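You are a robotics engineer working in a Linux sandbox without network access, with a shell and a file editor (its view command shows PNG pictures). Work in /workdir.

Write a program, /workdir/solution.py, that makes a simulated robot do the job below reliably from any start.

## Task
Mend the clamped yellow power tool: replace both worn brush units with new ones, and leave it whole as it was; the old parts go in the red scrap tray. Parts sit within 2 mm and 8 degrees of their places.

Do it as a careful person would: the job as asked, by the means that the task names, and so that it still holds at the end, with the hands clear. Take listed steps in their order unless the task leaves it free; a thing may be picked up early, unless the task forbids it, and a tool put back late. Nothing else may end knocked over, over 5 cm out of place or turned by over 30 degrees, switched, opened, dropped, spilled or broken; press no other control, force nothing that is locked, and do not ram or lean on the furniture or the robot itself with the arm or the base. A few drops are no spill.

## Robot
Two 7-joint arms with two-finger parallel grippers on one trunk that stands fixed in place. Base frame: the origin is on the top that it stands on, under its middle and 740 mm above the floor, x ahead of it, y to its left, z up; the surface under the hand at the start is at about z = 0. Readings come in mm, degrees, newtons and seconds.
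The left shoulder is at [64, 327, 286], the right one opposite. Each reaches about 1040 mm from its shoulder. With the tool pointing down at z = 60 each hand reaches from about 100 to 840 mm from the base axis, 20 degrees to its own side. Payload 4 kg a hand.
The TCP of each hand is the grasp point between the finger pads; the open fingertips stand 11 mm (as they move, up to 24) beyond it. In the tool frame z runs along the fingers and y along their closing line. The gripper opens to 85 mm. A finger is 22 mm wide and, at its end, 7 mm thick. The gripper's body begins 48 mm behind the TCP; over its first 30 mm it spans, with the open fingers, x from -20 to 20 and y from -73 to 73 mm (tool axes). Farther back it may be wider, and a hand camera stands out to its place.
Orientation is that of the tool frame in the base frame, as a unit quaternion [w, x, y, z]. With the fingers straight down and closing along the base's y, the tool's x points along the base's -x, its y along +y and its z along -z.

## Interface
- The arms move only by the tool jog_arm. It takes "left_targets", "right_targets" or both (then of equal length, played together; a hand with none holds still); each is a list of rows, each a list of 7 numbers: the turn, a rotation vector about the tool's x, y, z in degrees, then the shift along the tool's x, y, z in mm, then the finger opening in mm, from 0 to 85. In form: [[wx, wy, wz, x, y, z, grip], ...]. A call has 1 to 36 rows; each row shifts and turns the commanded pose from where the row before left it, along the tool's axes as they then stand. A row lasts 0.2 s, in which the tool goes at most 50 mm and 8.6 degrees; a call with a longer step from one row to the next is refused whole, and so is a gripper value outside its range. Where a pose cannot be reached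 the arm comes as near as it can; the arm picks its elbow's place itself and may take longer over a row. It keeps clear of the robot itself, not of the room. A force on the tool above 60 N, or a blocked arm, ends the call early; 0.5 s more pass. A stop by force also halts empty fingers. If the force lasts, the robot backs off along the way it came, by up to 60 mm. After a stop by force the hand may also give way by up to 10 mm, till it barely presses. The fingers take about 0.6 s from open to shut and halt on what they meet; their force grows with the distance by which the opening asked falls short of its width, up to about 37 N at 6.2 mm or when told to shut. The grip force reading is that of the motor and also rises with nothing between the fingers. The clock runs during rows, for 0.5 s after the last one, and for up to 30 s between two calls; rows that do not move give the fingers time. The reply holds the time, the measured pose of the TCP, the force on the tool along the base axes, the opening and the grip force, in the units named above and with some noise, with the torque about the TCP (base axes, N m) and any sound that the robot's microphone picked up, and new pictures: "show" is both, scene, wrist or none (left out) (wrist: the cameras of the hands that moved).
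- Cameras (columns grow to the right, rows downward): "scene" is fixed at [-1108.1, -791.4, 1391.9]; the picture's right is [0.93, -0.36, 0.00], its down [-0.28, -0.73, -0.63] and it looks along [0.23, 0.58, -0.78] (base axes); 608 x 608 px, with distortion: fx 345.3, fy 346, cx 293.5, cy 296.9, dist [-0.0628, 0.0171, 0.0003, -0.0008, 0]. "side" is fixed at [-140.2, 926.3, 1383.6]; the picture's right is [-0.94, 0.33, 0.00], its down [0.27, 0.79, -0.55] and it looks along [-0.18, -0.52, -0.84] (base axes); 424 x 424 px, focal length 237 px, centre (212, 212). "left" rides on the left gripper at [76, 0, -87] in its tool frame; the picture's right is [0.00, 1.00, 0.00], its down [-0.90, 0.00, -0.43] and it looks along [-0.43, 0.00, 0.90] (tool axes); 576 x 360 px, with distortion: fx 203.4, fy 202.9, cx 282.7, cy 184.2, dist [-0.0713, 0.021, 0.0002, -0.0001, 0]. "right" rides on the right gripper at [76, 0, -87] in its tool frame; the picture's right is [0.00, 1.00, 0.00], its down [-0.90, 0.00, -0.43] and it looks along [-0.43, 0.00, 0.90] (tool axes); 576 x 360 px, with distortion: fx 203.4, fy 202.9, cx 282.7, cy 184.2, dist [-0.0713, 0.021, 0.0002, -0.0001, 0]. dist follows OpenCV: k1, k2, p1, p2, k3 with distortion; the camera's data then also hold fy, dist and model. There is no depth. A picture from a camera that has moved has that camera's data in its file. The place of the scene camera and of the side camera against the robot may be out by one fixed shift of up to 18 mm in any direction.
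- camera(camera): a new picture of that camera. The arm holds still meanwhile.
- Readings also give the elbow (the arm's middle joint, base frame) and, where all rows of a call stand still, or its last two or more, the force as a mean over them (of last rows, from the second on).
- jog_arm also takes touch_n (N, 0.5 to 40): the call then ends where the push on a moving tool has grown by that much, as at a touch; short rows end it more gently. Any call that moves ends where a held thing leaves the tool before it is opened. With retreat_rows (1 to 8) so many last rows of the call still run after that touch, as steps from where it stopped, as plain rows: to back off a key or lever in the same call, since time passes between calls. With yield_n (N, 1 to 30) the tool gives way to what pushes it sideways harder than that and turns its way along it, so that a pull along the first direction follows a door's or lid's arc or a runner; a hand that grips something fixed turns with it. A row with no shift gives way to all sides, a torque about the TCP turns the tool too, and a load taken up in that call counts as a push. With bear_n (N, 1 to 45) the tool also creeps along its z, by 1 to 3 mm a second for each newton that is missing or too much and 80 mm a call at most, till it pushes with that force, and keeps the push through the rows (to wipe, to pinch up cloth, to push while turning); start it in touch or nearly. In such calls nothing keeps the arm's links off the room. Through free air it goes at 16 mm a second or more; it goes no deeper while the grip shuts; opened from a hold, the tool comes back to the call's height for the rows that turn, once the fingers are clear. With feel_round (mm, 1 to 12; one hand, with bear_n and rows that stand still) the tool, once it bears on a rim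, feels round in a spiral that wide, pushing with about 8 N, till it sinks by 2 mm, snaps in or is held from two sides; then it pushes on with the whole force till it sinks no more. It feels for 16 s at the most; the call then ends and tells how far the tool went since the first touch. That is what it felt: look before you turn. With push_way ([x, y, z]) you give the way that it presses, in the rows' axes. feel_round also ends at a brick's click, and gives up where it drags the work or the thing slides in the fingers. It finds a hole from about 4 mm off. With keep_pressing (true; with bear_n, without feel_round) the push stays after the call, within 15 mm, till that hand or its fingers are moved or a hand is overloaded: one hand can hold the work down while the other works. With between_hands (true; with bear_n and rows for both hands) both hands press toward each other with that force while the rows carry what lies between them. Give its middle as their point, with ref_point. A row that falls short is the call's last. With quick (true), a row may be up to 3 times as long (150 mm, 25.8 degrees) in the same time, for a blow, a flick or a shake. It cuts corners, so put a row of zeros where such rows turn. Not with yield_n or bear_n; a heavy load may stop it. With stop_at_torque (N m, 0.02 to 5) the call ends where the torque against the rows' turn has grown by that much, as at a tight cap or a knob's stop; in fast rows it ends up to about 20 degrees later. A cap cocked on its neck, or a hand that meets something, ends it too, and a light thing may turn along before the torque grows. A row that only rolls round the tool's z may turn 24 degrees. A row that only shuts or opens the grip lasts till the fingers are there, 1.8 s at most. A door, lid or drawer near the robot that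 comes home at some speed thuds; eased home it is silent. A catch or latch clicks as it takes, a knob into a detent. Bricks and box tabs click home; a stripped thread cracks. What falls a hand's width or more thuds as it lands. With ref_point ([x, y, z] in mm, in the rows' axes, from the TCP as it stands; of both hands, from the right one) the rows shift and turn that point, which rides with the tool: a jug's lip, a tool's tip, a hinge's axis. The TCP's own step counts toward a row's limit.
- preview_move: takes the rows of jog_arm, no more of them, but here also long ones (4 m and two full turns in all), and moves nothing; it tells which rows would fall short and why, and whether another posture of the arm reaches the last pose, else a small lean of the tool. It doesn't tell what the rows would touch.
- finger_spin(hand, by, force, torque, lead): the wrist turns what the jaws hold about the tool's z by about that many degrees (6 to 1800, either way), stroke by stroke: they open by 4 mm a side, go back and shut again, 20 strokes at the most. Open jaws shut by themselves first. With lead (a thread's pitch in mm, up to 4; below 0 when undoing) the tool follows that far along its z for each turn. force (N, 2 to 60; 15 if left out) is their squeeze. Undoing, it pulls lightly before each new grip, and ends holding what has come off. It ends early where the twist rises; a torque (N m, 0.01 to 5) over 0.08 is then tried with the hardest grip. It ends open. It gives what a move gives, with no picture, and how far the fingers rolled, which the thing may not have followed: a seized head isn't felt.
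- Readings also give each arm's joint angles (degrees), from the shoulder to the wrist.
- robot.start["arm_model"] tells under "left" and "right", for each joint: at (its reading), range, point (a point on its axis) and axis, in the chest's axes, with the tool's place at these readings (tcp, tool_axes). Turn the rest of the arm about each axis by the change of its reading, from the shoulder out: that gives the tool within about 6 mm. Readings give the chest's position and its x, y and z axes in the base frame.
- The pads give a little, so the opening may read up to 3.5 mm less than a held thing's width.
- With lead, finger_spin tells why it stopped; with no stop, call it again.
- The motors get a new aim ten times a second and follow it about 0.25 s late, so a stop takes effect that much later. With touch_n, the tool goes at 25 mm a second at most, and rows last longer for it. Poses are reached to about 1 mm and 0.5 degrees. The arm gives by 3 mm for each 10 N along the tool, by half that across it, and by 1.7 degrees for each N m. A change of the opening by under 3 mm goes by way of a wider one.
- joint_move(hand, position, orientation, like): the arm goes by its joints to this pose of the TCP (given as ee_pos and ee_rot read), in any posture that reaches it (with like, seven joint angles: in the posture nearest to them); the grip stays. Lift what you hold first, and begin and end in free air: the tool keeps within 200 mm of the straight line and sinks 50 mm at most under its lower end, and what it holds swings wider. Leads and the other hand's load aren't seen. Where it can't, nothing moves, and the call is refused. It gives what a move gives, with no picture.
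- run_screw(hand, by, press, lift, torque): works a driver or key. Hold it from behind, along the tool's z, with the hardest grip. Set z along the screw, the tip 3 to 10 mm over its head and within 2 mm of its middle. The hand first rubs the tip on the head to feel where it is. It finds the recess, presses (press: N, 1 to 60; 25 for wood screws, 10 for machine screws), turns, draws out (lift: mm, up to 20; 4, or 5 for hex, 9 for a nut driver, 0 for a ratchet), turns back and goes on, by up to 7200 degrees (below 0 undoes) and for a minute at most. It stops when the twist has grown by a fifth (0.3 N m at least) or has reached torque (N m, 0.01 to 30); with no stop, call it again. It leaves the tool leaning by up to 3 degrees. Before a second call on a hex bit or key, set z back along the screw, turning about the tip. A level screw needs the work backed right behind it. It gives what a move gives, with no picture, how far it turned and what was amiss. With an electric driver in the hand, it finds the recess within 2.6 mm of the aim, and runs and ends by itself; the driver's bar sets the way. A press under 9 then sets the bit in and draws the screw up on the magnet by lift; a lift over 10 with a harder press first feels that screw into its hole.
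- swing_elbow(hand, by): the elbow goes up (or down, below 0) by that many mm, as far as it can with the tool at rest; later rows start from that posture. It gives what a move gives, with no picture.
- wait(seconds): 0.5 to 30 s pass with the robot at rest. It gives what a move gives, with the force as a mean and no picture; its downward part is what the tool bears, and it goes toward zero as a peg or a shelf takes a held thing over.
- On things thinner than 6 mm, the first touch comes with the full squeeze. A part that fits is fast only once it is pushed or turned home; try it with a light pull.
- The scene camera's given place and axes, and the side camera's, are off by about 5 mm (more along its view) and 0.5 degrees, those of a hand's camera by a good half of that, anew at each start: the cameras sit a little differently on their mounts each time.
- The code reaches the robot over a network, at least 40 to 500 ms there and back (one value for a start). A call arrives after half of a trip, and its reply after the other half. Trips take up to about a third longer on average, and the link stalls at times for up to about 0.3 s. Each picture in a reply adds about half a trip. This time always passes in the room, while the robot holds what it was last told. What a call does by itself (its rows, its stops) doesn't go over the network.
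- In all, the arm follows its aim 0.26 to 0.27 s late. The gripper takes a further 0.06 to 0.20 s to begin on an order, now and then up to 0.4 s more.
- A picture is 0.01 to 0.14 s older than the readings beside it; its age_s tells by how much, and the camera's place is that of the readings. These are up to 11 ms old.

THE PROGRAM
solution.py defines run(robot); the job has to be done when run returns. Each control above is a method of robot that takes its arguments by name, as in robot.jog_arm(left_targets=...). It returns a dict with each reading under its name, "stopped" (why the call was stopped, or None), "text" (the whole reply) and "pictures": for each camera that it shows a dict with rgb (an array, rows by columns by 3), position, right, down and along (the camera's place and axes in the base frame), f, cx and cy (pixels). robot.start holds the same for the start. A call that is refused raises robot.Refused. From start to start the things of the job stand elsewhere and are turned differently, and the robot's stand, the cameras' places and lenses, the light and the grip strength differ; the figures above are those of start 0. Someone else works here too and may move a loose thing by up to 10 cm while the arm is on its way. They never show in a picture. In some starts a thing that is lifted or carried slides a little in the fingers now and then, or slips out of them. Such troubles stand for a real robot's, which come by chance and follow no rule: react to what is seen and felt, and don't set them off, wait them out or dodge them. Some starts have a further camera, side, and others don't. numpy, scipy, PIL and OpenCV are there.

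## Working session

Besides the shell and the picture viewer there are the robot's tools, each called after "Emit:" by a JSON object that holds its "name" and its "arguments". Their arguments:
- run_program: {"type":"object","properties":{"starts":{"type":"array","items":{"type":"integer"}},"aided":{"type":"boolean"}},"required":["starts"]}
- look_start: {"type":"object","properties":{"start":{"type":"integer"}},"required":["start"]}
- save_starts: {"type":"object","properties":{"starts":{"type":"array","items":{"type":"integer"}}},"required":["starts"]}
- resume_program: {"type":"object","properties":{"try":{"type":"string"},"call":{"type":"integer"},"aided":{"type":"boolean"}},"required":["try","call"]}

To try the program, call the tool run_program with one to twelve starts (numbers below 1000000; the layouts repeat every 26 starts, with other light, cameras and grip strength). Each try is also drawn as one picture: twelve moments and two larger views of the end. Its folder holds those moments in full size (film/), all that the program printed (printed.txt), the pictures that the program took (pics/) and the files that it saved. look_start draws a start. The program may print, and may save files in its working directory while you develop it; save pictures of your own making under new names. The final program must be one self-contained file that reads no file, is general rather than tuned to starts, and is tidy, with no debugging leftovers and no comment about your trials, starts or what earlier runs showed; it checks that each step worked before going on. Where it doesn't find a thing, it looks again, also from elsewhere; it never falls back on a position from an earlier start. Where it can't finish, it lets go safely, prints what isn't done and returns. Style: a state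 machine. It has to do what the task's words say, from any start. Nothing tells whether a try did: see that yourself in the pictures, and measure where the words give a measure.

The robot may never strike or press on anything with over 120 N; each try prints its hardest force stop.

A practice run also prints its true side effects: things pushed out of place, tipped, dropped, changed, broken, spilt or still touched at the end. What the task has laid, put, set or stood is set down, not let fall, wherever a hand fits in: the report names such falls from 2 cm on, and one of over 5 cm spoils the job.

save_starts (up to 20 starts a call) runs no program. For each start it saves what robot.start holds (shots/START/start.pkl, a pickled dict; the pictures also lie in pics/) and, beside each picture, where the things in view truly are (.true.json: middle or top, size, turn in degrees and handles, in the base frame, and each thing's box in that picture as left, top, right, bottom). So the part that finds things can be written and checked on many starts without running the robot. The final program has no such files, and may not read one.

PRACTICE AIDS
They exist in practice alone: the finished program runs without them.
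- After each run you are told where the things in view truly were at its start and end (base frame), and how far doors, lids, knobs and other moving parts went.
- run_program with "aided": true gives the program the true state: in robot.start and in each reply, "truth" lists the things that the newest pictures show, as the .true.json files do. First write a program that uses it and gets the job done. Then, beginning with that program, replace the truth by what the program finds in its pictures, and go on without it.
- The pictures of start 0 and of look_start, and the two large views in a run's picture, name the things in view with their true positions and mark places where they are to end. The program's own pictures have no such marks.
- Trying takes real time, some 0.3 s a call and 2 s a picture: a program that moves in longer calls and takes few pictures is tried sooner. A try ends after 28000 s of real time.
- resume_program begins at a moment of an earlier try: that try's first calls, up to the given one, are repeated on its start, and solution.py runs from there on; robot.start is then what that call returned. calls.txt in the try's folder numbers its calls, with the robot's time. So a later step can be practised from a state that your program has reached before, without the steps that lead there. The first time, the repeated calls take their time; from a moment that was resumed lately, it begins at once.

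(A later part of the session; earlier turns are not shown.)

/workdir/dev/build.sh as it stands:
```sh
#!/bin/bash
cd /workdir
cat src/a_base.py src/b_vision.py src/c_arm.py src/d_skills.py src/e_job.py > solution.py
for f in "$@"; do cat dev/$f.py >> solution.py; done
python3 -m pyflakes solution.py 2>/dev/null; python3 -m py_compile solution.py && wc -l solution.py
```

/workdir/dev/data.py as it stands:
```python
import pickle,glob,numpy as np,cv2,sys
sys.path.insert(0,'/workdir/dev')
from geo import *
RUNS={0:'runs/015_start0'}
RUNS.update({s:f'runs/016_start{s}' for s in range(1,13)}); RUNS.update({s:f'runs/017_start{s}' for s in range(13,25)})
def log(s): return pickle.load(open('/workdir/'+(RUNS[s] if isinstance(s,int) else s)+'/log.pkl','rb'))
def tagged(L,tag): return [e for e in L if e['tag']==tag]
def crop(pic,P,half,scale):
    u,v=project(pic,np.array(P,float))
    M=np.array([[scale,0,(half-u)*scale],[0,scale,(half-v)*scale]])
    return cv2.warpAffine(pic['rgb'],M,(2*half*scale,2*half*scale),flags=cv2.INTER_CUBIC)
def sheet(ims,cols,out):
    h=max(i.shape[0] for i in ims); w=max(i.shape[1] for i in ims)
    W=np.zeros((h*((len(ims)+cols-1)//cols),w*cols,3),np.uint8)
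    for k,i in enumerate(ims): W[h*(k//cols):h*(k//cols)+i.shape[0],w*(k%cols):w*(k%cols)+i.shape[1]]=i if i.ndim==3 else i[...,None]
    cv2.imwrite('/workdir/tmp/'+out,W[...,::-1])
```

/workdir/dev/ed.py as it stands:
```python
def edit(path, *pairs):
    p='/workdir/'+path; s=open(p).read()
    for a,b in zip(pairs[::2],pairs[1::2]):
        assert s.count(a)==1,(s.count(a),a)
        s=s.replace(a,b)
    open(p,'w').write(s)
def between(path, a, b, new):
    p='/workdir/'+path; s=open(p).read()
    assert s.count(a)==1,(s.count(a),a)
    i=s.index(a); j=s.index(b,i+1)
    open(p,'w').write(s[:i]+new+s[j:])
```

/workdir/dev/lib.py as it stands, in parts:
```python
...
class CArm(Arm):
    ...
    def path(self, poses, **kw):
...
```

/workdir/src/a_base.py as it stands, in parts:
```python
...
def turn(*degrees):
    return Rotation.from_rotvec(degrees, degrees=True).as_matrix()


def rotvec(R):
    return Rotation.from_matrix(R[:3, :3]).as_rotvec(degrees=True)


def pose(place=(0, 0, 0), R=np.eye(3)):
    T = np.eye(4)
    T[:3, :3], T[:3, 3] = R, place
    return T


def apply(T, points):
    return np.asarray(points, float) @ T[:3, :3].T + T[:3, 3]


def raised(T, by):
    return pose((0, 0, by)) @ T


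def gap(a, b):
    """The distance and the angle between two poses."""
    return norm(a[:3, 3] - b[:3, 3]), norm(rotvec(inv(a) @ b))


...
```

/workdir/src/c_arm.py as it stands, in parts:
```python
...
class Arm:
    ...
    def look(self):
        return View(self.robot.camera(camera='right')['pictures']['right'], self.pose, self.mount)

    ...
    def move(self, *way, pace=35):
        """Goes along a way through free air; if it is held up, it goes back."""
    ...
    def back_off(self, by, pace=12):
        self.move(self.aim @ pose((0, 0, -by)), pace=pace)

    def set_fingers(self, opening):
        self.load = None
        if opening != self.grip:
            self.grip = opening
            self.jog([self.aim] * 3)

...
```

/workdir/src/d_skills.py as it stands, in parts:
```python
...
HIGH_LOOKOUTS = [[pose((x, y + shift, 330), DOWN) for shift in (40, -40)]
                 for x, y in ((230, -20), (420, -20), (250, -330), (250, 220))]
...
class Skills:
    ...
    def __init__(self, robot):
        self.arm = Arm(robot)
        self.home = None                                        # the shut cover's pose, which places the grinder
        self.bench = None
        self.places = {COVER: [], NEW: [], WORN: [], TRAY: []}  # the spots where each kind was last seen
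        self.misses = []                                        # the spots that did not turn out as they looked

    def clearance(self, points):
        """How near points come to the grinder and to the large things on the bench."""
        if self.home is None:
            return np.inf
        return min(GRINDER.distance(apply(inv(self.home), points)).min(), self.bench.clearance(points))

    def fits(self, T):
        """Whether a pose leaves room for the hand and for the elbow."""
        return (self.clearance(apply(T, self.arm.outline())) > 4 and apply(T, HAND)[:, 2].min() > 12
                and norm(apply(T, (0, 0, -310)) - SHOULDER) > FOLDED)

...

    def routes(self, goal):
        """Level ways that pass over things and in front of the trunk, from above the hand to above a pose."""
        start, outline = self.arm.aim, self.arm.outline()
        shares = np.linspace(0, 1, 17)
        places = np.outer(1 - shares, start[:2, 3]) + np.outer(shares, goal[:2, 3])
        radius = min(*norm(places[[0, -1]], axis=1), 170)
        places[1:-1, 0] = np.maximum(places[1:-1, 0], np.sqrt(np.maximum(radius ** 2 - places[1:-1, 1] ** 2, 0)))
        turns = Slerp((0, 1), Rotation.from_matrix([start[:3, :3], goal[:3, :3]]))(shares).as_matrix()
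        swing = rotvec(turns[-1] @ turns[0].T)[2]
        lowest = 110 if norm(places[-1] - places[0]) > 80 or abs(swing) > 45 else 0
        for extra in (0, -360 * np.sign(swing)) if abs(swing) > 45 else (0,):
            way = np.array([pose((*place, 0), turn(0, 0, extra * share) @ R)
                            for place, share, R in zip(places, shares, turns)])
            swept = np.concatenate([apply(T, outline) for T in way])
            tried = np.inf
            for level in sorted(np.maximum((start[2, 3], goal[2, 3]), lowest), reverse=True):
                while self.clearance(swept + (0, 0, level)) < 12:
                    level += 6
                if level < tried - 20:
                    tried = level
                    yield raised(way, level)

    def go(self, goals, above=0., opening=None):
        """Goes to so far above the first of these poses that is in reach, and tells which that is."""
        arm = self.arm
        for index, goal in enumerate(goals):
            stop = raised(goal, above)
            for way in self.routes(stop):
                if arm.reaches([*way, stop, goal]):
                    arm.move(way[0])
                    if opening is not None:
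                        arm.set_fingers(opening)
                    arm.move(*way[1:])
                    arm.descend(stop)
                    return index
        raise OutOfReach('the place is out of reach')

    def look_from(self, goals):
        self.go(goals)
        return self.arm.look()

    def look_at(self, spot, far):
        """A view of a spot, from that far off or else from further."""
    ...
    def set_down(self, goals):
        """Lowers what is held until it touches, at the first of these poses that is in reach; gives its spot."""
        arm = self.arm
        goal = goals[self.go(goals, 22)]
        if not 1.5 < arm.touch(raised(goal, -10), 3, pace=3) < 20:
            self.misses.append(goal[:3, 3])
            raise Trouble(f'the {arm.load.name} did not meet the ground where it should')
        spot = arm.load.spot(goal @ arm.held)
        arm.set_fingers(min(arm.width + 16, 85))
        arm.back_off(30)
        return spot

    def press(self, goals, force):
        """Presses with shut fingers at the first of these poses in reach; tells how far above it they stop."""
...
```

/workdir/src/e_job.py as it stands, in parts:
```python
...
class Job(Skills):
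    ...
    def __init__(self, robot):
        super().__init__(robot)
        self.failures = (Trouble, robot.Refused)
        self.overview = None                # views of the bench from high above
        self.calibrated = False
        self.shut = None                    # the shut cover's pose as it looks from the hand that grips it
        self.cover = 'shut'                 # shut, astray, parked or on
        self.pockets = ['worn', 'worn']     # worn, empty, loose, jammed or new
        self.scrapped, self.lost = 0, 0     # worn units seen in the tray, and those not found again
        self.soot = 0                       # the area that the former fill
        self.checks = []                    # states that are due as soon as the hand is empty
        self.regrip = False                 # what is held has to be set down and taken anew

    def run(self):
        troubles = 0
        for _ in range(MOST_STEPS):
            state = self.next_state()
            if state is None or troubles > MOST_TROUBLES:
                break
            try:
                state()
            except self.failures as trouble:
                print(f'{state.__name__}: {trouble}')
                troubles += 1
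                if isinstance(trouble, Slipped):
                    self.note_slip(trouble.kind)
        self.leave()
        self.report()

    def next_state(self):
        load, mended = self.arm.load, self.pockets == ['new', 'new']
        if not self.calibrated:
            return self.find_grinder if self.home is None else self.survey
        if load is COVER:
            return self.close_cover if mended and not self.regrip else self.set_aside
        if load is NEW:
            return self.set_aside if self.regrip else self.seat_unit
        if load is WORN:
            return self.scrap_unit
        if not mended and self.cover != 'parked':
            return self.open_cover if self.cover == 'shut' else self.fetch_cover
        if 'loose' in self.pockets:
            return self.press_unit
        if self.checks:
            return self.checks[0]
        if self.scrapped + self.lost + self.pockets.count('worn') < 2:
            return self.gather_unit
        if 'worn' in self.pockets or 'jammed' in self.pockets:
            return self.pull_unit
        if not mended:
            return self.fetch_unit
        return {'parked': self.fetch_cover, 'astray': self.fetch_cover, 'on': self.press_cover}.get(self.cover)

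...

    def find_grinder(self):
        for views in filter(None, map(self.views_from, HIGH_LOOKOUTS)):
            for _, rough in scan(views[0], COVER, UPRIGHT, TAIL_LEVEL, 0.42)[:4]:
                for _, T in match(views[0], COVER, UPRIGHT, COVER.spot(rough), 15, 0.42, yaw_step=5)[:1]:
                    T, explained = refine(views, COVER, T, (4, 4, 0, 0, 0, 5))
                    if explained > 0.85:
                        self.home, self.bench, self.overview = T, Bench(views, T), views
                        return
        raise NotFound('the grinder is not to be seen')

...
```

```bash
cd /workdir; grep -n "^==" runs/022_start21/log.txt | cut -c1-150 | head -40; n=$(grep -n "^== fetch_unit" runs/022_start21/log.txt | tail -1 | cut -d: -f1); sed -n "$n,+30p" runs/022_start21/log.txt | cut -c1-260
```

```text
1:== find_grinder cover=shut ['worn', 'worn'] scrapped=0 real 0 
9:== survey cover=shut ['worn', 'worn'] scrapped=0 real 16 
39:== open_cover cover=shut ['worn', 'worn'] scrapped=0 real 96 new [[2,192],[17,232]] scra[[26,-213]]
50:== set_aside cover=astray ['worn', 'worn'] scrapped=0 real 136 new [[2,192],[17,232]] scra[[26,-213]]
58:== check_pockets cover=parked ['worn', 'worn'] scrapped=0 real 169 tail[[318,-324]] new [[2,192],[17,232]] scra[[26,-213]]
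64:== pull_unit cover=parked ['worn', 'worn'] scrapped=0 real 180 tail[[318,-324]] new [[2,192],[17,232]] scra[[26,-213]]
73:== scrap_unit cover=parked ['empty', 'worn'] scrapped=0 real 203 tail[[318,-324]] new [[2,192],[17,232]] scra[[26,-213]]
86:== check_tray cover=parked ['empty', 'worn'] scrapped=0 real 239 tail[[318,-324]] new [[2,192],[17,232]] worn[[49,-208]] scra[[32,-208]]
92:== check_pockets cover=parked ['empty', 'worn'] scrapped=1 real 246 tail[[318,-324]] new [[2,192],[17,232]] worn[[49,-208]] scra[[32,-208]]
98:== pull_unit cover=parked ['empty', 'worn'] scrapped=1 real 256 tail[[318,-324]] new [[2,192],[17,232]] worn[[49,-208]] scra[[32,-208]]
107:== scrap_unit cover=parked ['empty', 'empty'] scrapped=1 real 279 tail[[318,-324]] new [[2,192],[17,232]] worn[[49,-208]] scra[[32,-208]]
120:== check_tray cover=parked ['empty', 'empty'] scrapped=1 real 317 tail[[318,-324]] new [[2,192],[17,232]] worn[[15,-208]] scra[[32,-208]]
126:== check_pockets cover=parked ['empty', 'empty'] scrapped=2 real 326 tail[[318,-324]] new [[2,192],[17,232]] worn[[15,-208]] scra[[32,-208]]
132:== fetch_unit cover=parked ['empty', 'empty'] scrapped=2 real 334 tail[[318,-324]] new [[2,192],[17,232]] worn[[15,-208]] scra[[32,-208]]
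152:== seat_unit cover=parked ['empty', 'empty'] scrapped=2 real 375 tail[[318,-324]] new [[21,232]] worn[[15,-208]] scra[[32,-208]]
164:== press_unit cover=parked ['loose', 'empty'] scrapped=2 real 413 tail[[318,-324]] new [[21,232]] worn[[15,-208]] scra[[32,-208]]
172:== check_pockets cover=parked ['new', 'empty'] scrapped=2 real 429 tail[[318,-324]] new [[21,232]] worn[[15,-208]] scra[[32,-208]]
178:== fetch_unit cover=parked ['new', 'empty'] scrapped=2 real 440 tail[[318,-324]] new [[21,232]] worn[[15,-208]] scra[[32,-208]]
199:== seat_unit cover=parked ['new', 'empty'] scrapped=2 real 497 tail[[318,-324]] worn[[15,-208]] scra[[32,-208]]
200:== seat_unit cover=parked ['new', 'empty'] scrapped=2 real 500 tail[[318,-324]] worn[[15,-208]] scra[[32,-208]]
201:== seat_unit cover=parked ['new', 'empty'] scrapped=2 real 502 tail[[318,-324]] worn[[15,-208]] scra[[32,-208]]
202:== seat_unit cover=parked ['new', 'empty'] scrapped=2 real 505 tail[[318,-324]] worn[[15,-208]] scra[[32,-208]]
203:== seat_unit cover=parked ['new', 'empty'] scrapped=2 real 508 tail[[318,-324]] worn[[15,-208]] scra[[32,-208]]
204:== seat_unit cover=parked ['new', 'empty'] scrapped=2 real 511 tail[[318,-324]] worn[[15,-208]] scra[[32,-208]]
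205:== seat_unit cover=parked ['new', 'empty'] scrapped=2 real 514 tail[[318,-324]] worn[[15,-208]] scra[[32,-208]]
206:== seat_unit cover=parked ['new', 'empty'] scrapped=2 real 517 tail[[318,-324]] worn[[15,-208]] scra[[32,-208]]
207:== seat_unit cover=parked ['new', 'empty'] scrapped=2 real 520 tail[[318,-324]] worn[[15,-208]] scra[[32,-208]]
208:== seat_unit cover=parked ['new', 'empty'] scrapped=2 real 523 tail[[318,-324]] worn[[15,-208]] scra[[32,-208]]
209:== seat_unit cover=parked ['new', 'empty'] scrapped=2 real 527 tail[[318,-324]] worn[[15,-208]] scra[[32,-208]]
210:== seat_unit cover=parked ['new', 'empty'] scrapped=2 real 530 tail[[318,-324]] worn[[15,-208]] scra[[32,-208]]
211:== seat_unit cover=parked ['new', 'empty'] scrapped=2 real 533 tail[[318,-324]] worn[[15,-208]] scra[[32,-208]]
212:== seat_unit cover=parked ['new', 'empty'] scrapped=2 real 536 tail[[318,-324]] worn[[15,-208]] scra[[32,-208]]
== fetch_unit cover=parked ['new', 'empty'] scrapped=2 real 440 tail[[318,-324]] new [[21,232]] worn[[15,-208]] scra[[32,-208]]
      previews refused 2 right hand would fall short: row 14, 15, 16, 17, 18, 19 (row 14: the arm would meet the robot's body; short by 16.0 mm and 14.0 degrees; no clear posture reache
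   #158 t308 n16  [ 29.8 205.1 150.7] yaw 177.6 z[ 0.27  0.26 -0.93] f [0.0, -1.2, -0.5] open 0.1 34.9  
   #159 t310 n5  [ 30.1 204.8 130.4] yaw 177.6 z[ 0.27  0.26 -0.93] f [0.6, -1.2, -0.8] open 0.1 34.6  
   #160 t312 n8 {'touch_n': 8} [ 29.7 205.2  97. ] yaw 177.6 z[ 0.27  0.26 -0.93] f [1.0, 0.2, 0.3] open 0.1 34.4  
   look 22 | new  [168.0, 17.0, 59.0] y-90.0 t0 | new  [19.0, 230.0, 17.0] y-100.0 t0 | tail [318.0, -326.0, 12.0] y-90.0 t0 | red  [31.0, -210.0, 11.0] y-93.0 t0
      match new brush unit 0.76 [ 22.7 229.7  24.5] yaw 165.0 z[0. 0. 1.]
      previews refused 4 right hand would fall short: row 19 (row 19: the arm would meet the robot's body; short by 19.0 mm and 0.0 degrees; no clear posture reaches the last pose from 
   #167 t319 n3  [ 29.6 205.3  96.9] yaw 177.6 z[ 0.27  0.26 -0.93] f [-0.2, 0.1, 0.4] open 32.1 0.0  
   #168 t322 n7  [ 24.4 225.5  97.8] yaw 165.1 z[ 0.04  0.17 -0.98] f [0.4, 0.3, 0.6] open 32.1 0.1  
   #169 t324 n9 {'touch_n': 8} [ 25.2 225.5  59.6] yaw 165.2 z[ 0.04  0.17 -0.98] f [0.4, 0.4, -0.2] open 32.1 0.1  
   look 23 | new  [19.0, 230.0, 17.0] y-100.0 t0 | tail [318.0, -326.0, 12.0] y-90.0 t0 | red  [31.0, -210.0, 11.0] y-93.0 t0
      match new brush unit 0.69 [ 22.4 229.1  24.5] yaw 170.0 z[0. 0. 1.]
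      fit 2v [ 20.3 229.3  28.7] yaw 169.0 z[0. 0. 1.] q 0.80 moved [2.1 0.2 4.2]
   #171 t329 n3  [ 22.3 224.6  64.6] yaw 168.9 z[ 0.03  0.17 -0.98] f [-0.4, 0.2, 0.1] open 32.1 0.0  
   #172 t331 n6 {'touch_n': 4} [ 22.  225.   44.1] yaw 168.9 z[ 0.03  0.17 -0.98] f [1.0, -0.1, 0.5] open 32.1 0.0  
   look 24 | new  [19.0, 230.0, 17.0] y-100.0 t0 | tail [318.0, -326.0, 12.0] y-90.0 t0 | red  [31.0, -210.0, 11.0] y-93.0 t0
      fit 1v [ 20.4 229.4  28.7] yaw 168.3 z[0. 0. 1.] q 0.67 moved [-0.1 -0.1  0. ]
   #174 t334 n3  [ 21.6 225.2  45.6] yaw 168.9 z[ 0.03  0.17 -0.98] f [-0.2, -0.7, 3.6] open 16.1 38.4  
   #175 t335 n2  [ 21.7 225.2  45.6] yaw 168.9 z[ 0.03  0.17 -0.98] f [-0.5, -0.8, 2.2] open 16.1 38.8  
   #176 t337 n5  [ 21.3 224.4  58.5] yaw 168.9 z[ 0.03  0.17 -0.98] f [0.1, 0.1, -0.5] open 16.1 38.4  
== seat_unit cover=parked ['new', 'empty'] scrapped=2 real 497 tail[[318,-324]] worn[[15,-208]] scra[[32,-208]]
== seat_unit cover=parked ['new', 'empty'] scrapped=2 real 500 tail[[318,-324]] worn[[15,-208]] scra[[32,-208]]
== seat_unit cover=parked ['new', 'empty'] scrapped=2 real 502 tail[[318,-324]] worn[[15,-208]] scra[[32,-208]]
== seat_unit cover=parked ['new', 'empty'] scrapped=2 real 505 tail[[318,-324]] worn[[15,-208]] scra[[32,-208]]
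== seat_unit cover=parked ['new', 'empty'] scrapped=2 real 508 tail[[318,-324]] worn[[15,-208]] scra[[32,-208]]
== seat_unit cover=parked ['new', 'empty'] scrapped=2 real 511 tail[[318,-324]] worn[[15,-208]] scra[[32,-208]]
== seat_unit cover=parked ['new', 'empty'] scrapped=2 real 514 tail[[318,-324]] worn[[15,-208]] scra[[32,-208]]
== seat_unit cover=parked ['new', 'empty'] scrapped=2 real 517 tail[[318,-324]] worn[[15,-208]] scra[[32,-208]]
== seat_unit cover=parked ['new', 'empty'] scrapped=2 real 520 tail[[318,-324]] worn[[15,-208]] scra[[32,-208]]
== seat_unit cover=parked ['new', 'empty'] scrapped=2 real 523 tail[[318,-324]] worn[[15,-208]] scra[[32,-208]]
```

```bash
cd /workdir; sed -n "213,230p" runs/022_start21/log.txt | cut -c1-320; echo; sed -n "132,177p" runs/022_start21/log.txt | cut -c1-220; grep -h proud runs/022*/log.txt | tr '\n' ' '; cat dev/ev2.py
```

```text
      previews refused 54 right hand would fall short: row 1, 13, 14, 15, 16, 17, 18, 19 (row 1: the arm would meet the other arm; short by 11.0 mm and 0.0 degrees; another posture of th
   #231 t366 n16 {'touch_n': 3} [ 21.5 224.2  45.6] yaw 168.9 z[ 0.03  0.17 -0.98] f [0.1, 0.4, 0.7] open 16.1 38.4 stopped in row 5 (right hand): the force 
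   #232 t368 n3  [ 21.6 224.2  45.6] yaw 168.9 z[ 0.03  0.17 -0.98] f [-0.1, -0.4, -0.4] open 32.0 0.0  
   #233 t370 n9  [ 22.4 226.2 126.5] yaw 168.9 z[ 0.03  0.17 -0.98] f [0.4, -1.4, 0.1] open 32.0 0.1  
   #234 t372 n8  [ 21.3 222.8  43.3] yaw 168.9 z[ 0.03  0.17 -0.98] f [0.0, -0.1, -0.1] open 32.0 0.1  

== fetch_unit cover=parked ['empty', 'empty'] scrapped=2 real 334 tail[[318,-324]] new [[2,192],[17,232]] worn[[15,-208]] scra[[32,-208]]
   #117 t227 n3  [151.7 -28.9 156.6] yaw 90.1 z[ 0. -0. -1.] f [-1.1, 0.1, 0.1] open 31.4 0.1  
   #118 t231 n16  [ 37.8 191.8 156.7] yaw 179.8 z[-0. -0. -1.] f [0.2, 0.2, -0.6] open 31.4 0.0  
   #119 t233 n5  [ 37.7 191.6 130.7] yaw 179.7 z[-0. -0. -1.] f [-1.1, -0.7, 0.2] open 31.4 0.1  
   #120 t236 n9 {'touch_n': 8} [ 37.9 191.2  95. ] yaw 179.7 z[-0. -0. -1.] f [-0.8, -0.9, -0.6] open 31.4 0.0  
   look 17 | new  [5.0, 188.0, 17.0] y-108.0 t0 | new  [19.0, 230.0, 17.0] y-100.0 t0 | tail [318.0, -326.0, 12.0] y-90.0 t0 | red  [31.0, -210.0, 11.0] y-93.0 t0
      match new brush unit 0.86 [  7.8 187.1  24.5] yaw 165.0 z[0. 0. 1.] | 0.72 [ 22.  231.8  24.5] yaw 180.0 z[0. 0. 1.]
   #123 t241 n3  [ 37.9 191.4  95.2] yaw 179.7 z[-0. -0. -1.] f [-0.5, 0.0, -0.3] open 31.4 0.0  
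   #124 t243 n7  [  9.8 187.   94.5] yaw 165.2 z[-0.  0. -1.] f [0.0, 1.0, -0.2] open 31.4 0.1  
   #125 t246 n9 {'touch_n': 8} [  9.7 186.4  60.4] yaw 165.2 z[-0. -0. -1.] f [0.0, 0.2, -0.3] open 31.4 0.0  
   look 18 | new  [5.0, 188.0, 17.0] y-108.0 t0 | new  [19.0, 230.0, 17.0] y-100.0 t0 | tail [318.0, -326.0, 12.0] y-90.0 t0 | red  [31.0, -210.0, 11.0] y-93.0 t0
      match new brush unit 0.76 [  8.6 186.8  24.5] yaw 160.0 z[0. 0. 1.]
      fit 2v [  6.5 187.4  29.7] yaw 162.0 z[0. 0. 1.] q 0.76 moved [2.2 0.2 5.2]
   #127 t250 n3  [  8.9 186.8  65. ] yaw 162.3 z[-0.  0. -1.] f [-0.2, -0.4, 0.4] open 31.4 0.1  
   #128 t252 n6 {'touch_n': 4} [  8.  186.5  45.8] yaw 162.3 z[-0.  0. -1.] f [-0.3, 0.5, -0.4] open 31.4 0.0  
   look 19 | new  [5.0, 188.0, 17.0] y-108.0 t0 | new  [19.0, 230.0, 17.0] y-100.0 t0 | tail [318.0, -326.0, 12.0] y-90.0 t0 | red  [31.0, -210.0, 11.0] y-93.0 t0
      fit 1v [  6.4 187.7  29.7] yaw 162.3 z[0. 0. 1.] q 0.65 moved [ 0.2 -0.2  0. ]
   #130 t255 n3  [  8.  186.6  46. ] yaw 161.8 z[-0. -0. -1.] f [0.5, 0.1, 0.3] open 16.1 39.6  
   #131 t256 n2  [  8.1 186.6  46. ] yaw 161.8 z[-0. -0. -1.] f [-0.1, 0.6, 0.9] open 16.1 39.5  
   #132 t258 n5  [  9.  187.   60.4] yaw 161.8 z[-0. -0. -1.] f [0.6, -1.1, -0.5] open 16.1 39.3  
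== seat_unit cover=parked ['empty', 'empty'] scrapped=2 real 375 tail[[318,-324]] new [[21,232]] worn[[15,-208]] scra[[32,-208]]
   #134 t262 n8  [  8.4 186.9 167.2] yaw 161.8 z[-0. -0. -1.] f [-0.3, -0.2, -0.3] open 16.1 39.2  
   #135 t265 n12  [171.8  17.4 167.4] yaw 179.7 z[ 0. -0. -1.] f [-0.9, 0.1, -0.1] open 16.1 39.4  
   #136 t267 n6  [172.3  16.8 130.1] yaw 179.7 z[ 0. -0. -1.] f [-0.3, -0.2, -0.7] open 16.1 38.8  
   #137 t269 n4 {'touch_n': 8} [170.8  16.5 119.6] yaw -179.9 z[ 0. -0. -1.] f [0.5, -0.2, 0.3] open 16.1 38.9  
   look 20 | new  [168.0, 16.0, 90.0] y-89.0 t1 | tail [318.0, -326.0, 12.0] y-90.0 t0 | worn [53.0, -183.0, 17.0] y-93.0 t0 | red  [31.0, -210.0, 11.0] y-93.0 t0
      fit 1v [169.2  16.5 103.1] yaw -179.9 z[-0.  0.  1.] q 0.73 moved [ 0.   0.  -0.3]
   #139 t272 n5  [171.1  17.2 102.5] yaw -179.9 z[ 0. -0. -1.] f [0.6, 0.2, -0.3] open 16.1 38.8  
   #140 t275 n10 {'touch_n': 6} [170.9  17.3  88.2] yaw 179.7 z[-0.  0. -1.] f [0.3, 0.7, 0.5] open 16.1 38.5 stopped in row 10 (right hand): the forc 
   #141 t278 n6 {'touch_n': 10} [170.8  17.2  88.2] yaw 179.7 z[ 0.    0.01 -1.  ] f [-0.3, -0.1, 0.9] open 16.1 38.9 stopped in row 6 (right hand): the force 
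   #142 t279 n3  [170.5  16.4  88.1] yaw 179.7 z[ 0.    0.01 -1.  ] f [-0.3, 0.6, -0.4] open 28.1 0.1  
   #143 t281 n4  [170.6  17.2 103.8] yaw 179.7 z[ 0.    0.01 -1.  ] f [0.0, -0.2, 0.0] open 28.1 0.1  
== press_unit cover=parked ['loose', 'empty'] scrapped=2 real 413 tail[[318,-324]] new [[21,232]] worn[[15,-208]] scra[[32,-208]]
   #145 t284 n5  [171.3  17.5 128.9] yaw 179.7 z[ 0.    0.01 -1.  ] f [0.2, -0.7, 0.6] open 28.1 0.0  
   #146 t286 n3  [171.1  17.3 128.8] yaw 179.7 z[-0.  0. -1.] f [-0.4, 0.3, 0.2] open 0.1 34.6  
   #147 t287 n2  [171.1  17.2 128.8] yaw -179.8 z[ 0.01 -0.   -1.  ] f [-0.3, -0.7, 0.3] open 0.1 34.4  
   #148 t289 n6 {'touch_n': 8} [171.9  17.  105.3] yaw -179.8 z[ 0.01 -0.   -1.  ] f [1.2, 0.4, 0.1] open 0.1 35.0  
   #149 t292 n10 {'touch_n': 12} [172.5  16.9  94.7] yaw 180.0 z[-0. -0. -1.] f [-0.2, -2.0, 11.2] open 0.1 32.5  
   #150 t294 n4  [171.9  17.7 103. ] yaw 180.0 z[-0. -0. -1.] f [-0.6, -0.4, -0.2] open 0.1 34.8  
      proud -0.77
== check_pockets cover=parked ['new', 'empty'] scrapped=2 real 429 tail[[318,-324]] new [[21,232]] worn[[15,-208]] scra[[32,-208]]
   #152 t297 n6  [172.   17.2 150.3] yaw 180.0 z[-0. -0. -1.] f [0.0, 0.4, 0.7] open 0.1 34.7  
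   #153 t301 n16  [151.  -30.8 150.3] yaw 90.0 z[-0. -0. -1.] f [0.3, -0.3, -0.1] open 0.1 34.6  
   look 21 | new  [168.0, 17.0, 59.0] y-90.0 t0 | tail [318.0, -326.0, 12.0] y-90.0 t0 | worn [53.0, -183.0, 17.0] y-93.0 t0 | red  [31.0, -210.0, 11.0] y-93.0 t0
      content new
      content empty
      proud -0.38       proud -0.58       proud 0.32       proud -0.77       proud -0.89       proud -0.69       proud -0.18       proud -0.05       proud -0.15       proud 0.14 import sys,time,os,pickle; sys.path.insert(0,'/workdir/dev')
from data import log,tagged,sheet
exec(''.join(open(f'/workdir/src/{n}.py').read() for n in ('a_base','b_vision','c_arm','d_skills','e_job')))
np.set_printoptions(suppress=True,linewidth=220,precision=2)
def yaw(T): return np.degrees(np.arctan2(T[1,0],T[0,0]))
def hand(e): return pose(e['p'],e['R'])
M=pickle.load(open('/workdir/tmp/mounts.pkl','rb'))
def view(s,e): return View(e['pic'],hand(e),M[s])
def outline(v,shape,T,half=40,scale=5,at=None):
    c=v.project(apply(T,shape.corners).mean(0) if at is None else at)
    A=np.array([[scale,0,(half-c[0])*scale],[0,scale,(half-c[1])*scale]])
    im=cv2.warpAffine(v.rgb,A,(2*half*scale,2*half*scale),flags=cv2.INTER_CUBIC)
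    for _,qs in shape.faces(apply(inv(T),v.eye)):
        for q in qs:
            uv=v.project(apply(T,q))@A[:,:2].T+A[:,2]
            cv2.polylines(im,[(uv*16).astype(np.int32)],True,(0,255,0),1,cv2.LINE_AA,4)
    return im
def truth(e,name): return [t for t in e['truth'] if name in t['name']]
```

```bash
cd /workdir; sed -n "64,126p" runs/022_start21/log.txt | cut -c1-250
```

```text
== pull_unit cover=parked ['worn', 'worn'] scrapped=0 real 180 tail[[318,-324]] new [[2,192],[17,232]] scra[[26,-213]]
   #59 t118 n3  [151.9 -28.5 150.6] yaw 89.8 z[-0.   -0.01 -1.  ] f [0.9, -0.1, -0.6] open 29.7 0.0  
   #60 t122 n16  [172.   16.9 150.1] yaw 179.7 z[ 0. -0. -1.] f [-0.4, -1.4, -0.3] open 29.7 0.1  
   #61 t124 n5  [172.8  16.4 129.5] yaw 179.7 z[ 0. -0. -1.] f [-0.3, -0.5, -0.1] open 29.7 0.0  
   #62 t126 n6 {'touch_n': 8} [172.8  16.8 107.2] yaw 180.0 z[-0.  0. -1.] f [-0.5, -0.3, 0.1] open 29.7 0.0  
   #63 t128 n6 {'touch_n': 4} [171.7  16.3  87.1] yaw 180.0 z[-0.  0. -1.] f [0.2, -0.1, -0.4] open 29.7 0.0  
   #64 t130 n3  [172.1  16.8  87.1] yaw -180.0 z[-0.  0. -1.] f [-0.4, 0.5, -0.2] open 15.9 39.9  
   #65 t132 n2  [172.1  16.8  87.1] yaw -180.0 z[-0.  0. -1.] f [-0.4, 0.0, 0.9] open 15.9 39.8  
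   #66 t134 n6  [173.1  16.7 102.2] yaw 179.9 z[-0.  0. -1.] f [-0.5, 0.3, 0.5] open 15.9 39.4  
== scrap_unit cover=parked ['empty', 'worn'] scrapped=0 real 203 tail[[318,-324]] new [[2,192],[17,232]] scra[[26,-213]]
   #68 t137 n6  [172.8  17.6 146.7] yaw -180.0 z[-0.  0. -1.] f [0.4, -0.9, -0.5] open 15.9 40.3  
   #69 t140 n12  [  34.8 -186.6  145.5] yaw -177.7 z[ 0.27 -0.26 -0.93] f [0.3, -0.8, 0.1] open 15.9 39.7  
   #70 t142 n4  [  34.6 -186.5  129.7] yaw -177.8 z[ 0.27 -0.26 -0.93] f [-1.1, -0.2, -0.2] open 15.9 40.0  
   #71 t145 n8 {'touch_n': 8} [  33.  -186.3   97.5] yaw -177.8 z[ 0.27 -0.26 -0.93] f [-0.7, 0.2, 0.2] open 15.9 39.8  
   look 11 | tail [318.0, -326.0, 12.0] y-90.0 t0 | worn [37.0, -194.0, 70.0] y-93.0 t23 | worn [134.0, 17.0, 59.0] y90.0 t0 | red  [31.0, -210.0, 11.0] y-93.0 t0
      match scrap tray 0.79 [  31.9 -207.9   22. ] yaw 90.0 z[0. 0. 1.]
      soot 0
   #74 t148 n4  [  41.7 -198.6   98.3] yaw -177.1 z[ 0.31 -0.31 -0.9 ] f [0.7, -1.0, 0.9] open 15.9 39.2  
   #75 t150 n8 {'touch_n': 8} [  42.3 -199.5   67.2] yaw -177.0 z[ 0.31 -0.31 -0.9 ] f [-0.3, 0.3, 0.4] open 15.9 40.2  
   #76 t153 n12 {'touch_n': 3} [  41.6 -198.2   45.6] yaw -177.1 z[ 0.31 -0.31 -0.9 ] f [-0.4, 0.5, 2.0] open 15.9 39.5 stopped in row 10 (right hand): the forc 
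   #77 t155 n3  [  41.  -199.2   45.5] yaw -177.1 z[ 0.31 -0.31 -0.9 ] f [-0.6, 0.2, -0.5] open 32.0 0.0  
   #78 t158 n6  [  32.1 -189.4   72. ] yaw -177.1 z[ 0.31 -0.31 -0.9 ] f [-0.7, -0.1, 0.5] open 32.0 0.0  
== check_tray cover=parked ['empty', 'worn'] scrapped=0 real 239 tail[[318,-324]] new [[2,192],[17,232]] worn[[49,-208]] scra[[32,-208]]
   #80 t160 n5  [  32.7 -189.5   97.2] yaw -177.1 z[ 0.31 -0.31 -0.9 ] f [0.1, -0.1, 0.4] open 32.0 0.2  
   #81 t162 n4  [  40.  -181.4   97.1] yaw -177.8 z[ 0.26 -0.27 -0.93] f [0.4, 1.0, 0.4] open 32.0 0.1  
   look 12 | tail [318.0, -326.0, 12.0] y-90.0 t0 | worn [52.0, -213.0, 17.0] y-93.0 t0 | worn [134.0, 17.0, 59.0] y90.0 t0 | red  [31.0, -210.0, 11.0] y-93.0 t0
      match scrap tray 0.81 [  31.9 -207.9   22. ] yaw 90.0 z[0. 0. 1.]
      soot 406
== check_pockets cover=parked ['empty', 'worn'] scrapped=1 real 246 tail[[318,-324]] new [[2,192],[17,232]] worn[[49,-208]] scra[[32,-208]]
   #84 t165 n6  [  40.2 -181.6  150.2] yaw -177.8 z[ 0.26 -0.27 -0.93] f [0.1, -0.2, 0.3] open 32.0 0.0  
   #85 t170 n16  [150.8 -28.8 151. ] yaw 90.2 z[ 0.01 -0.01 -1.  ] f [0.0, 0.5, 0.3] open 32.0 0.1  
   look 13 | tail [318.0, -326.0, 12.0] y-90.0 t0 | worn [134.0, 17.0, 59.0] y90.0 t0 | red  [31.0, -210.0, 11.0] y-93.0 t0
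      content empty
      content worn
== pull_unit cover=parked ['empty', 'worn'] scrapped=1 real 256 tail[[318,-324]] new [[2,192],[17,232]] worn[[49,-208]] scra[[32,-208]]
   #88 t173 n3  [151.  -29.1 150.8] yaw 90.2 z[-0. -0. -1.] f [-0.7, -0.5, 1.1] open 29.8 0.0  
   #89 t177 n16  [130.5  17.8 150.7] yaw 179.5 z[ 0.01  0.   -1.  ] f [1.0, 1.0, -0.1] open 29.8 0.1  
   #90 t179 n5  [130.1  16.9 130. ] yaw 180.0 z[ 0.01  0.   -1.  ] f [-0.1, 0.4, 0.5] open 29.8 0.0  
   #91 t181 n6 {'touch_n': 8} [130.3  17.2 107.9] yaw 180.0 z[ 0.  0. -1.] f [0.2, 0.6, 0.0] open 29.8 0.0  
   #92 t184 n6 {'touch_n': 4} [130.1  17.5  87.1] yaw 180.0 z[ 0.  0. -1.] f [-0.4, -0.8, 0.2] open 29.8 0.0  
   #93 t185 n3  [130.3  17.4  87.4] yaw 179.8 z[-0.  0. -1.] f [0.5, 0.8, 0.6] open 15.8 43.4  
   #94 t187 n2  [130.3  17.4  87.4] yaw 179.8 z[ 0.  0. -1.] f [0.5, -1.2, 0.6] open 15.8 42.5  
   #95 t189 n6  [129.8  17.6 103.5] yaw 179.8 z[-0.  0. -1.] f [0.0, -0.2, -0.6] open 15.8 42.5  
== scrap_unit cover=parked ['empty', 'empty'] scrapped=1 real 279 tail[[318,-324]] new [[2,192],[17,232]] worn[[49,-208]] scra[[32,-208]]
   #97 t192 n6  [129.8  16.8 145.7] yaw 179.8 z[-0.  0. -1.] f [-0.2, 0.1, -0.2] open 15.8 42.5  
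   #98 t195 n11  [  40.5 -180.2  145.4] yaw -178.1 z[ 0.26 -0.26 -0.93] f [0.6, -0.2, 0.4] open 15.8 42.5  
   #99 t197 n4  [  40.7 -181.3  130.5] yaw -178.1 z[ 0.26 -0.26 -0.93] f [-0.5, 0.1, -0.9] open 15.8 42.6  
   #100 t199 n8 {'touch_n': 8} [  40.7 -181.8   97. ] yaw -177.6 z[ 0.26 -0.26 -0.93] f [-0.6, -0.4, -0.4] open 15.8 42.3  
   look 14 | tail [318.0, -326.0, 12.0] y-90.0 t0 | worn [52.0, -213.0, 17.0] y-93.0 t0 | worn [51.0, -189.0, 71.0] y88.0 t23 | red  [31.0, -210.0, 11.0] y-93.0 t0
      match scrap tray 0.79 [  31.9 -207.9   22. ] yaw 90.0 z[0. 0. 1.]
      soot 406
   #103 t203 n6  [   4.6 -198.9   97.1] yaw -176.7 z[ 0.32 -0.31 -0.9 ] f [0.3, 0.9, 0.2] open 15.8 42.8  
   #104 t205 n8 {'touch_n': 8} [   4.  -199.1   65.9] yaw -176.7 z[ 0.31 -0.31 -0.9 ] f [-0.4, 0.2, 0.3] open 15.8 43.5  
   #105 t208 n12 {'touch_n': 3} [   3.2 -199.9   44.5] yaw -176.7 z[ 0.31 -0.31 -0.9 ] f [-0.2, -0.5, 1.0] open 15.8 42.0 stopped in row 9 (right hand): the force 
   #106 t210 n3  [   3.3 -199.9   44.5] yaw -177.2 z[ 0.31 -0.31 -0.9 ] f [0.3, 0.2, 1.5] open 31.4 0.0  
   #107 t212 n6  [  -6.4 -190.1   70.6] yaw -177.1 z[ 0.31 -0.32 -0.9 ] f [0.3, -0.2, 0.6] open 31.4 0.0  
== check_tray cover=parked ['empty', 'empty'] scrapped=1 real 317 tail[[318,-324]] new [[2,192],[17,232]] worn[[15,-208]] scra[[32,-208]]
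   #109 t214 n5  [  -4.9 -189.3   96.9] yaw -177.2 z[ 0.31 -0.32 -0.9 ] f [0.7, -0.2, 0.2] open 31.4 0.0  
   #110 t217 n6  [  40.6 -181.5   96.9] yaw -178.1 z[ 0.26 -0.26 -0.93] f [-0.6, 0.4, -0.2] open 31.4 0.1  
   look 15 | tail [318.0, -326.0, 12.0] y-90.0 t0 | worn [53.0, -183.0, 17.0] y-93.0 t0 | worn [21.0, -216.0, 17.0] y87.0 t0 | red  [31.0, -210.0, 11.0] y-93.0 t0
      match scrap tray 0.79 [  31.9 -207.9   22. ] yaw 90.0 z[0. 0. 1.]
      soot 831
== check_pockets cover=parked ['empty', 'empty'] scrapped=2 real 326 tail[[318,-324]] new [[2,192],[17,232]] worn[[15,-208]] scra[[32,-208]]
```

```bash
cd /workdir; cat > /tmp/e1.py <<'EOF'
import sys; sys.path.insert(0,'/workdir/dev')
from ed import *
between('src/d_skills.py', "    def routes(self, goal):", "    def go(self, goals", '''    def routes(self, goal):
        """Ways from above the hand to above a pose, in front of the trunk: a level one, and one that stays low."""
        start, outline = self.arm.aim, self.arm.outline()
        shares = np.linspace(0, 1, 17)
        places = np.outer(1 - shares, start[:2, 3]) + np.outer(shares, goal[:2, 3])
        radius = min(*norm(places[[0, -1]], axis=1), 170)
        places[1:-1, 0] = np.maximum(places[1:-1, 0], np.sqrt(np.maximum(radius ** 2 - places[1:-1, 1] ** 2, 0)))
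        apart = norm(places - places[:, None], axis=-1)
        turns = Slerp((0, 1), Rotation.from_matrix([start[:3, :3], goal[:3, :3]]))(shares).as_matrix()
        swing = rotvec(turns[-1] @ turns[0].T)[2]
        lowest = max(min(start[2, 3], goal[2, 3]), 110 if apart.max() > 80 or abs(swing) > 45 else 0)
        for extra in (0, -360 * np.sign(swing)) if abs(swing) > 45 else (0,):
            way = [pose((*place, 0), turn(0, 0, extra * share) @ R) for place, share, R in zip(places, shares, turns)]
            floors = [next(level for level in itertools.count(lowest, 6)
                           if self.clearance(apply(raised(T, level), outline)) >= 12) for T in way]
            high, low = max(start[2, 3], goal[2, 3], *floors), (floors - np.maximum(apart - 15, 0)).max(1)
            yield [raised(T, high) for T in way]
            if low.min() < high - 15:
                yield list(map(raised, way, low))

''')
edit('src/d_skills.py',
"""        self.go(goals)
        return self.arm.look()
""","""        self.go(goals)
        self.trail.append(self.arm.aim)
        return self.arm.look()
""",
"""        self.misses = []                                        # the spots that did not turn out as they looked
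""","""        self.misses = []                                        # the spots that did not turn out as they looked
        self.trail = []                                         # the poses that the hand has looked from
""")
edit('src/e_job.py',
"""        self.regrip = False                 # what is held has to be set down and taken anew
""","""        self.regrip = False                 # what is held has to be set down and taken anew
        self.stuck = False                  # the arm has found no way on from where it is
""",
"""                troubles += 1
""","""                troubles += 1
                self.stuck = isinstance(trouble, OutOfReach)
""",
"""        if not self.calibrated:
""","""        if self.stuck:
            return self.retreat
        if not self.calibrated:
""",
"""    def find_grinder(self):
""","""    def retreat(self):
        \"\"\"Goes back to where the hand last looked from, and each further time to an earlier such place.\"\"\"
        while self.stuck and self.trail:
            T = self.trail.pop()
            if max(gap(T, self.arm.aim)) > 10 and self.fits(T):
                with contextlib.suppress(OutOfReach):
                    self.go([T])
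                    self.stuck = False
        self.stuck = False

    def find_grinder(self):
""",
"""                arm.set_fingers(min(arm.width + 16, 85))
            arm.move(raised(arm.aim, max(0, 190 - arm.aim[2, 3])))
            arm.set_fingers(85)
""","""                arm.set_fingers(min(arm.width + 16, 85))
                arm.back_off(30)
            self.go(HIGH_LOOKOUTS[0])
            arm.set_fingers(85)
""")
EOF
python3 /tmp/e1.py; dev/build.sh trace; for s in 3 6 16; do echo == $s; grep -c . runs/022_start$s/log.txt; grep -E "match|fit |calibrate|refused" runs/022_start$s/log.txt | cut -c1-130; done | head -130
```

```text
1161 solution.py
== 3
266
      fit 2v [152.7   6.1  82.3] yaw 90.0 z[0. 0. 1.] q 0.99 moved [-0.8 -1.2  0. ]
      calibrate 2864
      fit 7v [151.    5.7  82.8] yaw 90.0 z[0. 0. 1.] q 0.97 moved [-0.4  1.7  0.5]
      fit 1v [150.8   6.1  83. ] yaw 89.8 z[ 0.02 -0.01  1.  ] q 0.91 moved [ 0.5  0.1 -0. ]
      match scrap tray 0.81 [  31.6 -207.6   22. ] yaw 90.0 z[0. 0. 1.]
      match scrap tray 0.81 [  31.6 -207.6   22. ] yaw 90.0 z[0. 0. 1.]
      match scrap tray 0.79 [  31.6 -207.6   22. ] yaw 90.0 z[0. 0. 1.]
      match scrap tray 0.79 [  32.3 -213.    22. ] yaw 90.0 z[0. 0. 1.]
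      match new brush unit 0.85 [ 23.9 199.4  24.5] yaw -165.0 z[0. 0. 1.] | 0.83 [ 25.1 152.5  24.5] yaw 180.0 z[0. 0. 1.]
      match new brush unit 0.80 [ 25.6 199.8  24.5] yaw -170.0 z[0. 0. 1.]
      fit 2v [ 22.9 199.4  29.2] yaw -170.6 z[0. 0. 1.] q 0.81 moved [ 2.7 -0.1  4.7]
      fit 1v [ 22.8 199.5  29.2] yaw -170.7 z[0. 0. 1.] q 0.78 moved [ 0.1 -0.1  0. ]
      fit 1v [169.8  16.9 103.5] yaw 180.0 z[0.01 0.   1.  ] q 0.82 moved [ 0.   0.  -0.1]
      match new brush unit 0.86 [ 25.  155.1  24.5] yaw 180.0 z[0. 0. 1.]
      match new brush unit 0.80 [ 26.8 155.8  24.5] yaw 180.0 z[0. 0. 1.]
      fit 2v [ 23.9 155.5  29.7] yaw -178.7 z[0. 0. 1.] q 0.82 moved [2.9 0.3 5.2]
      fit 1v [ 23.5 155.5  29.7] yaw -178.7 z[0. 0. 1.] q 0.79 moved [ 0.3 -0.   0. ]
      previews refused 1 right hand would fall short: row 15, 16, 17, 18, 19 (row 15: joint 6, 7 at its end (1 is at the shoulder)
      fit 1v [131.6  17.5 102.8] yaw 0.1 z[-0. -0.  1.] q 0.77 moved [ 0.  -0.  -0.5]
      match tail cover 0.93 [ 318.  -324.    26.3] yaw 0.0 z[0. 0. 1.]
      previews refused 1 right hand would fall short: row 10, 11, 12, 13, 14, 15, 16, 17, 18, 19 (row 10: joint 6, 7 at its end (1
      match tail cover 0.87 [ 318.  -324.    26.3] yaw 0.0 z[0. 0. 1.]
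      fit 2v [ 317.6 -324.5   26.4] yaw 0.5 z[0. 0. 1.] q 0.96 moved [-0.4 -0.5  0.1]
      fit 1v [ 317.4 -324.5   26.4] yaw 0.7 z[0. 0. 1.] q 0.88 moved [-0.1  0.   0. ]
      fit 1v [151.5   0.8 123.2] yaw 89.7 z[ 0.03 -0.02  1.  ] q 0.92 moved [ 0.2  0.1 -0.8]
      fit 1v [151.1   5.6  82.8] yaw 90.1 z[0. 0. 1.] q 0.96 moved [-0.1 -0.1  0. ]
== 6
266
      fit 2v [151.5   0.3  82.3] yaw 89.9 z[0. 0. 1.] q 0.98 moved [-0.4  1.   0. ]
      calibrate 1731
      fit 7v [151.1   5.6  82.2] yaw 90.2 z[0. 0. 1.] q 0.97 moved [ 5.3  0.4 -0.1]
      fit 1v [151.2   6.1  82.3] yaw 90.1 z[-0. -0.  1.] q 0.96 moved [ 0.5 -0.3 -0.2]
      match scrap tray 0.81 [  29.7 -212.7   22. ] yaw 90.0 z[0. 0. 1.]
      match scrap tray 0.81 [  29.1 -207.2   22. ] yaw 90.0 z[0. 0. 1.]
      match scrap tray 0.80 [  29.1 -207.2   22. ] yaw 90.0 z[0. 0. 1.]
      match scrap tray 0.80 [  29.7 -212.7   22. ] yaw 90.0 z[0. 0. 1.]
      match new brush unit 0.87 [ 14.7 158.1  24.5] yaw -150.0 z[0. 0. 1.] | 0.77 [ 30.8 114.3  24.5] yaw -165.0 z[0. 0. 1.]
      match new brush unit 0.85 [ 15.  159.2  24.5] yaw -150.0 z[0. 0. 1.]
      fit 2v [ 13.4 158.   28.7] yaw -152.0 z[0. 0. 1.] q 0.85 moved [2.  0.2 4.2]
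      fit 1v [ 13.1 158.   28.7] yaw -152.4 z[0. 0. 1.] q 0.81 moved [ 0.3 -0.1  0. ]
      fit 1v [169.1  17.1 101.6] yaw -179.7 z[ 0. -0.  1.] q 0.80 moved [ 0.   0.  -1.5]
      match new brush unit 0.88 [ 29.9 116.   24.5] yaw -165.0 z[0. 0. 1.]
      match new brush unit 0.84 [ 30.5 117.1  24.5] yaw -160.0 z[0. 0. 1.]
      fit 2v [ 28.5 116.6  28.3] yaw -161.1 z[0. 0. 1.] q 0.87 moved [ 2.1 -0.3  3.8]
      fit 1v [ 28.5 117.   28.3] yaw -160.7 z[0. 0. 1.] q 0.80 moved [-0.2 -0.3  0. ]
      previews refused 1 right hand would fall short: row 16, 17, 18, 19 (row 16: joint 6, 7 at its end (1 is at the shoulder); sh
      fit 1v [132.7  16.2 100.4] yaw 0.2 z[0. 0. 1.] q 0.81 moved [ 0.   0.  -2.4]
      match tail cover 0.87 [ 342.  -348.    26.3] yaw 90.0 z[0. 0. 1.]
      match tail cover 0.86 [ 342.  -348.    26.3] yaw 90.0 z[0. 0. 1.]
      fit 2v [ 343.3 -348.2   25.2] yaw 89.8 z[0. 0. 1.] q 0.97 moved [-0.2 -1.3 -1.1]
      fit 1v [ 343.3 -348.5   25.2] yaw 90.0 z[0. 0. 1.] q 0.96 moved [-0.3 -0.   0. ]
      fit 1v [151.3   2.5 123.3] yaw 90.3 z[-0.01 -0.01  1.  ] q 0.95 moved [ 0.6 -0.4  0.8]
      fit 1v [151.4   5.7  82.2] yaw 90.5 z[0. 0. 1.] q 0.98 moved [ 0.1 -0.4  0. ]
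== 16
276
      fit 2v [152.9   5.2  82.3] yaw 90.0 z[0. 0. 1.] q 0.99 moved [-1.5 -0.8  0. ]
      calibrate 2693
      fit 7v [151.1   5.7  82.5] yaw 90.2 z[0. 0. 1.] q 0.98 moved [0.5 1.8 0.2]
      fit 1v [151.    6.2  82.5] yaw 90.1 z[ 0.01 -0.01  1.  ] q 0.92 moved [ 0.5 -0.3 -0.2]
      match scrap tray 0.80 [  31.9 -207.    22. ] yaw 90.0 z[0. 0. 1.]
      match scrap tray 0.81 [  32.5 -212.4   22. ] yaw 90.0 z[0. 0. 1.]
      match scrap tray 0.77 [  31.9 -207.    22. ] yaw 90.0 z[0. 0. 1.]
      match scrap tray 0.79 [  32.5 -212.5   22. ] yaw 90.0 z[0. 0. 1.]
      match new brush unit 0.90 [ 22.4 187.1  24.5] yaw 180.0 z[0. 0. 1.] | 0.84 [ 14.3 142.2  24.5] yaw 180.0 z[0. 0. 1.]
      match new brush unit 0.79 [ 23.2 187.9  24.5] yaw 180.0 z[0. 0. 1.]
      fit 2v [ 21.4 187.6  28.1] yaw 177.3 z[0. 0. 1.] q 0.84 moved [1.9 0.3 3.6]
      fit 1v [ 21.6 187.5  28.1] yaw 177.7 z[0. 0. 1.] q 0.74 moved [-0.2  0.   0. ]
      fit 1v [170.2  17.4 103.3] yaw -179.8 z[-0.   -0.01  1.  ] q 0.83 moved [ 0.   0.  -0.1]
      match new brush unit 0.88 [ 14.3 143.5  24.5] yaw 165.0 z[0. 0. 1.]
      match new brush unit 
      match new brush unit 0.85 [ 27.  183.8  24.5] yaw 180.0 z[0. 0. 1.]
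      match new brush unit 0.73 [ 27.  182.3  24.5] yaw 180.0 z[0. 0. 1.]
      fit 2v [ 25.1 181.   28.5] yaw 171.5 z[0. 0. 1.] q 0.86 moved [1.9 1.3 4. ]
      fit 1v [ 25.  181.   28.5] yaw 171.1 z[0. 0. 1.] q 0.75 moved [0.1 0.  0. ]
      fit 1v [132.9  17.  102.7] yaw 0.2 z[0. 0. 1.] q 0.77 moved [ 0.   0.  -0.7]
      match tail cover 0.92 [ 318.  -320.6   26.3] yaw 0.0 z[0. 0. 1.]
      previews refused 1 right hand would fall short: row 10, 11, 12, 13, 14, 15, 16, 17, 18, 19 (row 10: joint 6, 7 at its end (1
      match tail cover 0.84 [ 318.  -320.6   26.3] yaw 0.0 z[0. 0. 1.]
      fit 2v [ 317.8 -322.    26.4] yaw 0.7 z[0. 0. 1.] q 0.97 moved [-0.2 -1.5  0.1]
      fit 1v [ 318.2 -322.4   26.4] yaw 0.7 z[0. 0. 1.] q 0.90 moved [ 0.4 -0.4  0. ]
      fit 1v [150.9   1.2 122.5] yaw 89.9 z[ 0.03 -0.02  1.  ] q 0.93 moved [ 0.4 -0.4 -0.2]
      fit 1v [151.2   5.7  82.5] yaw 90.5 z[0. 0. 1.] q 0.97 moved [-0.1 -0.1  0. ]
```

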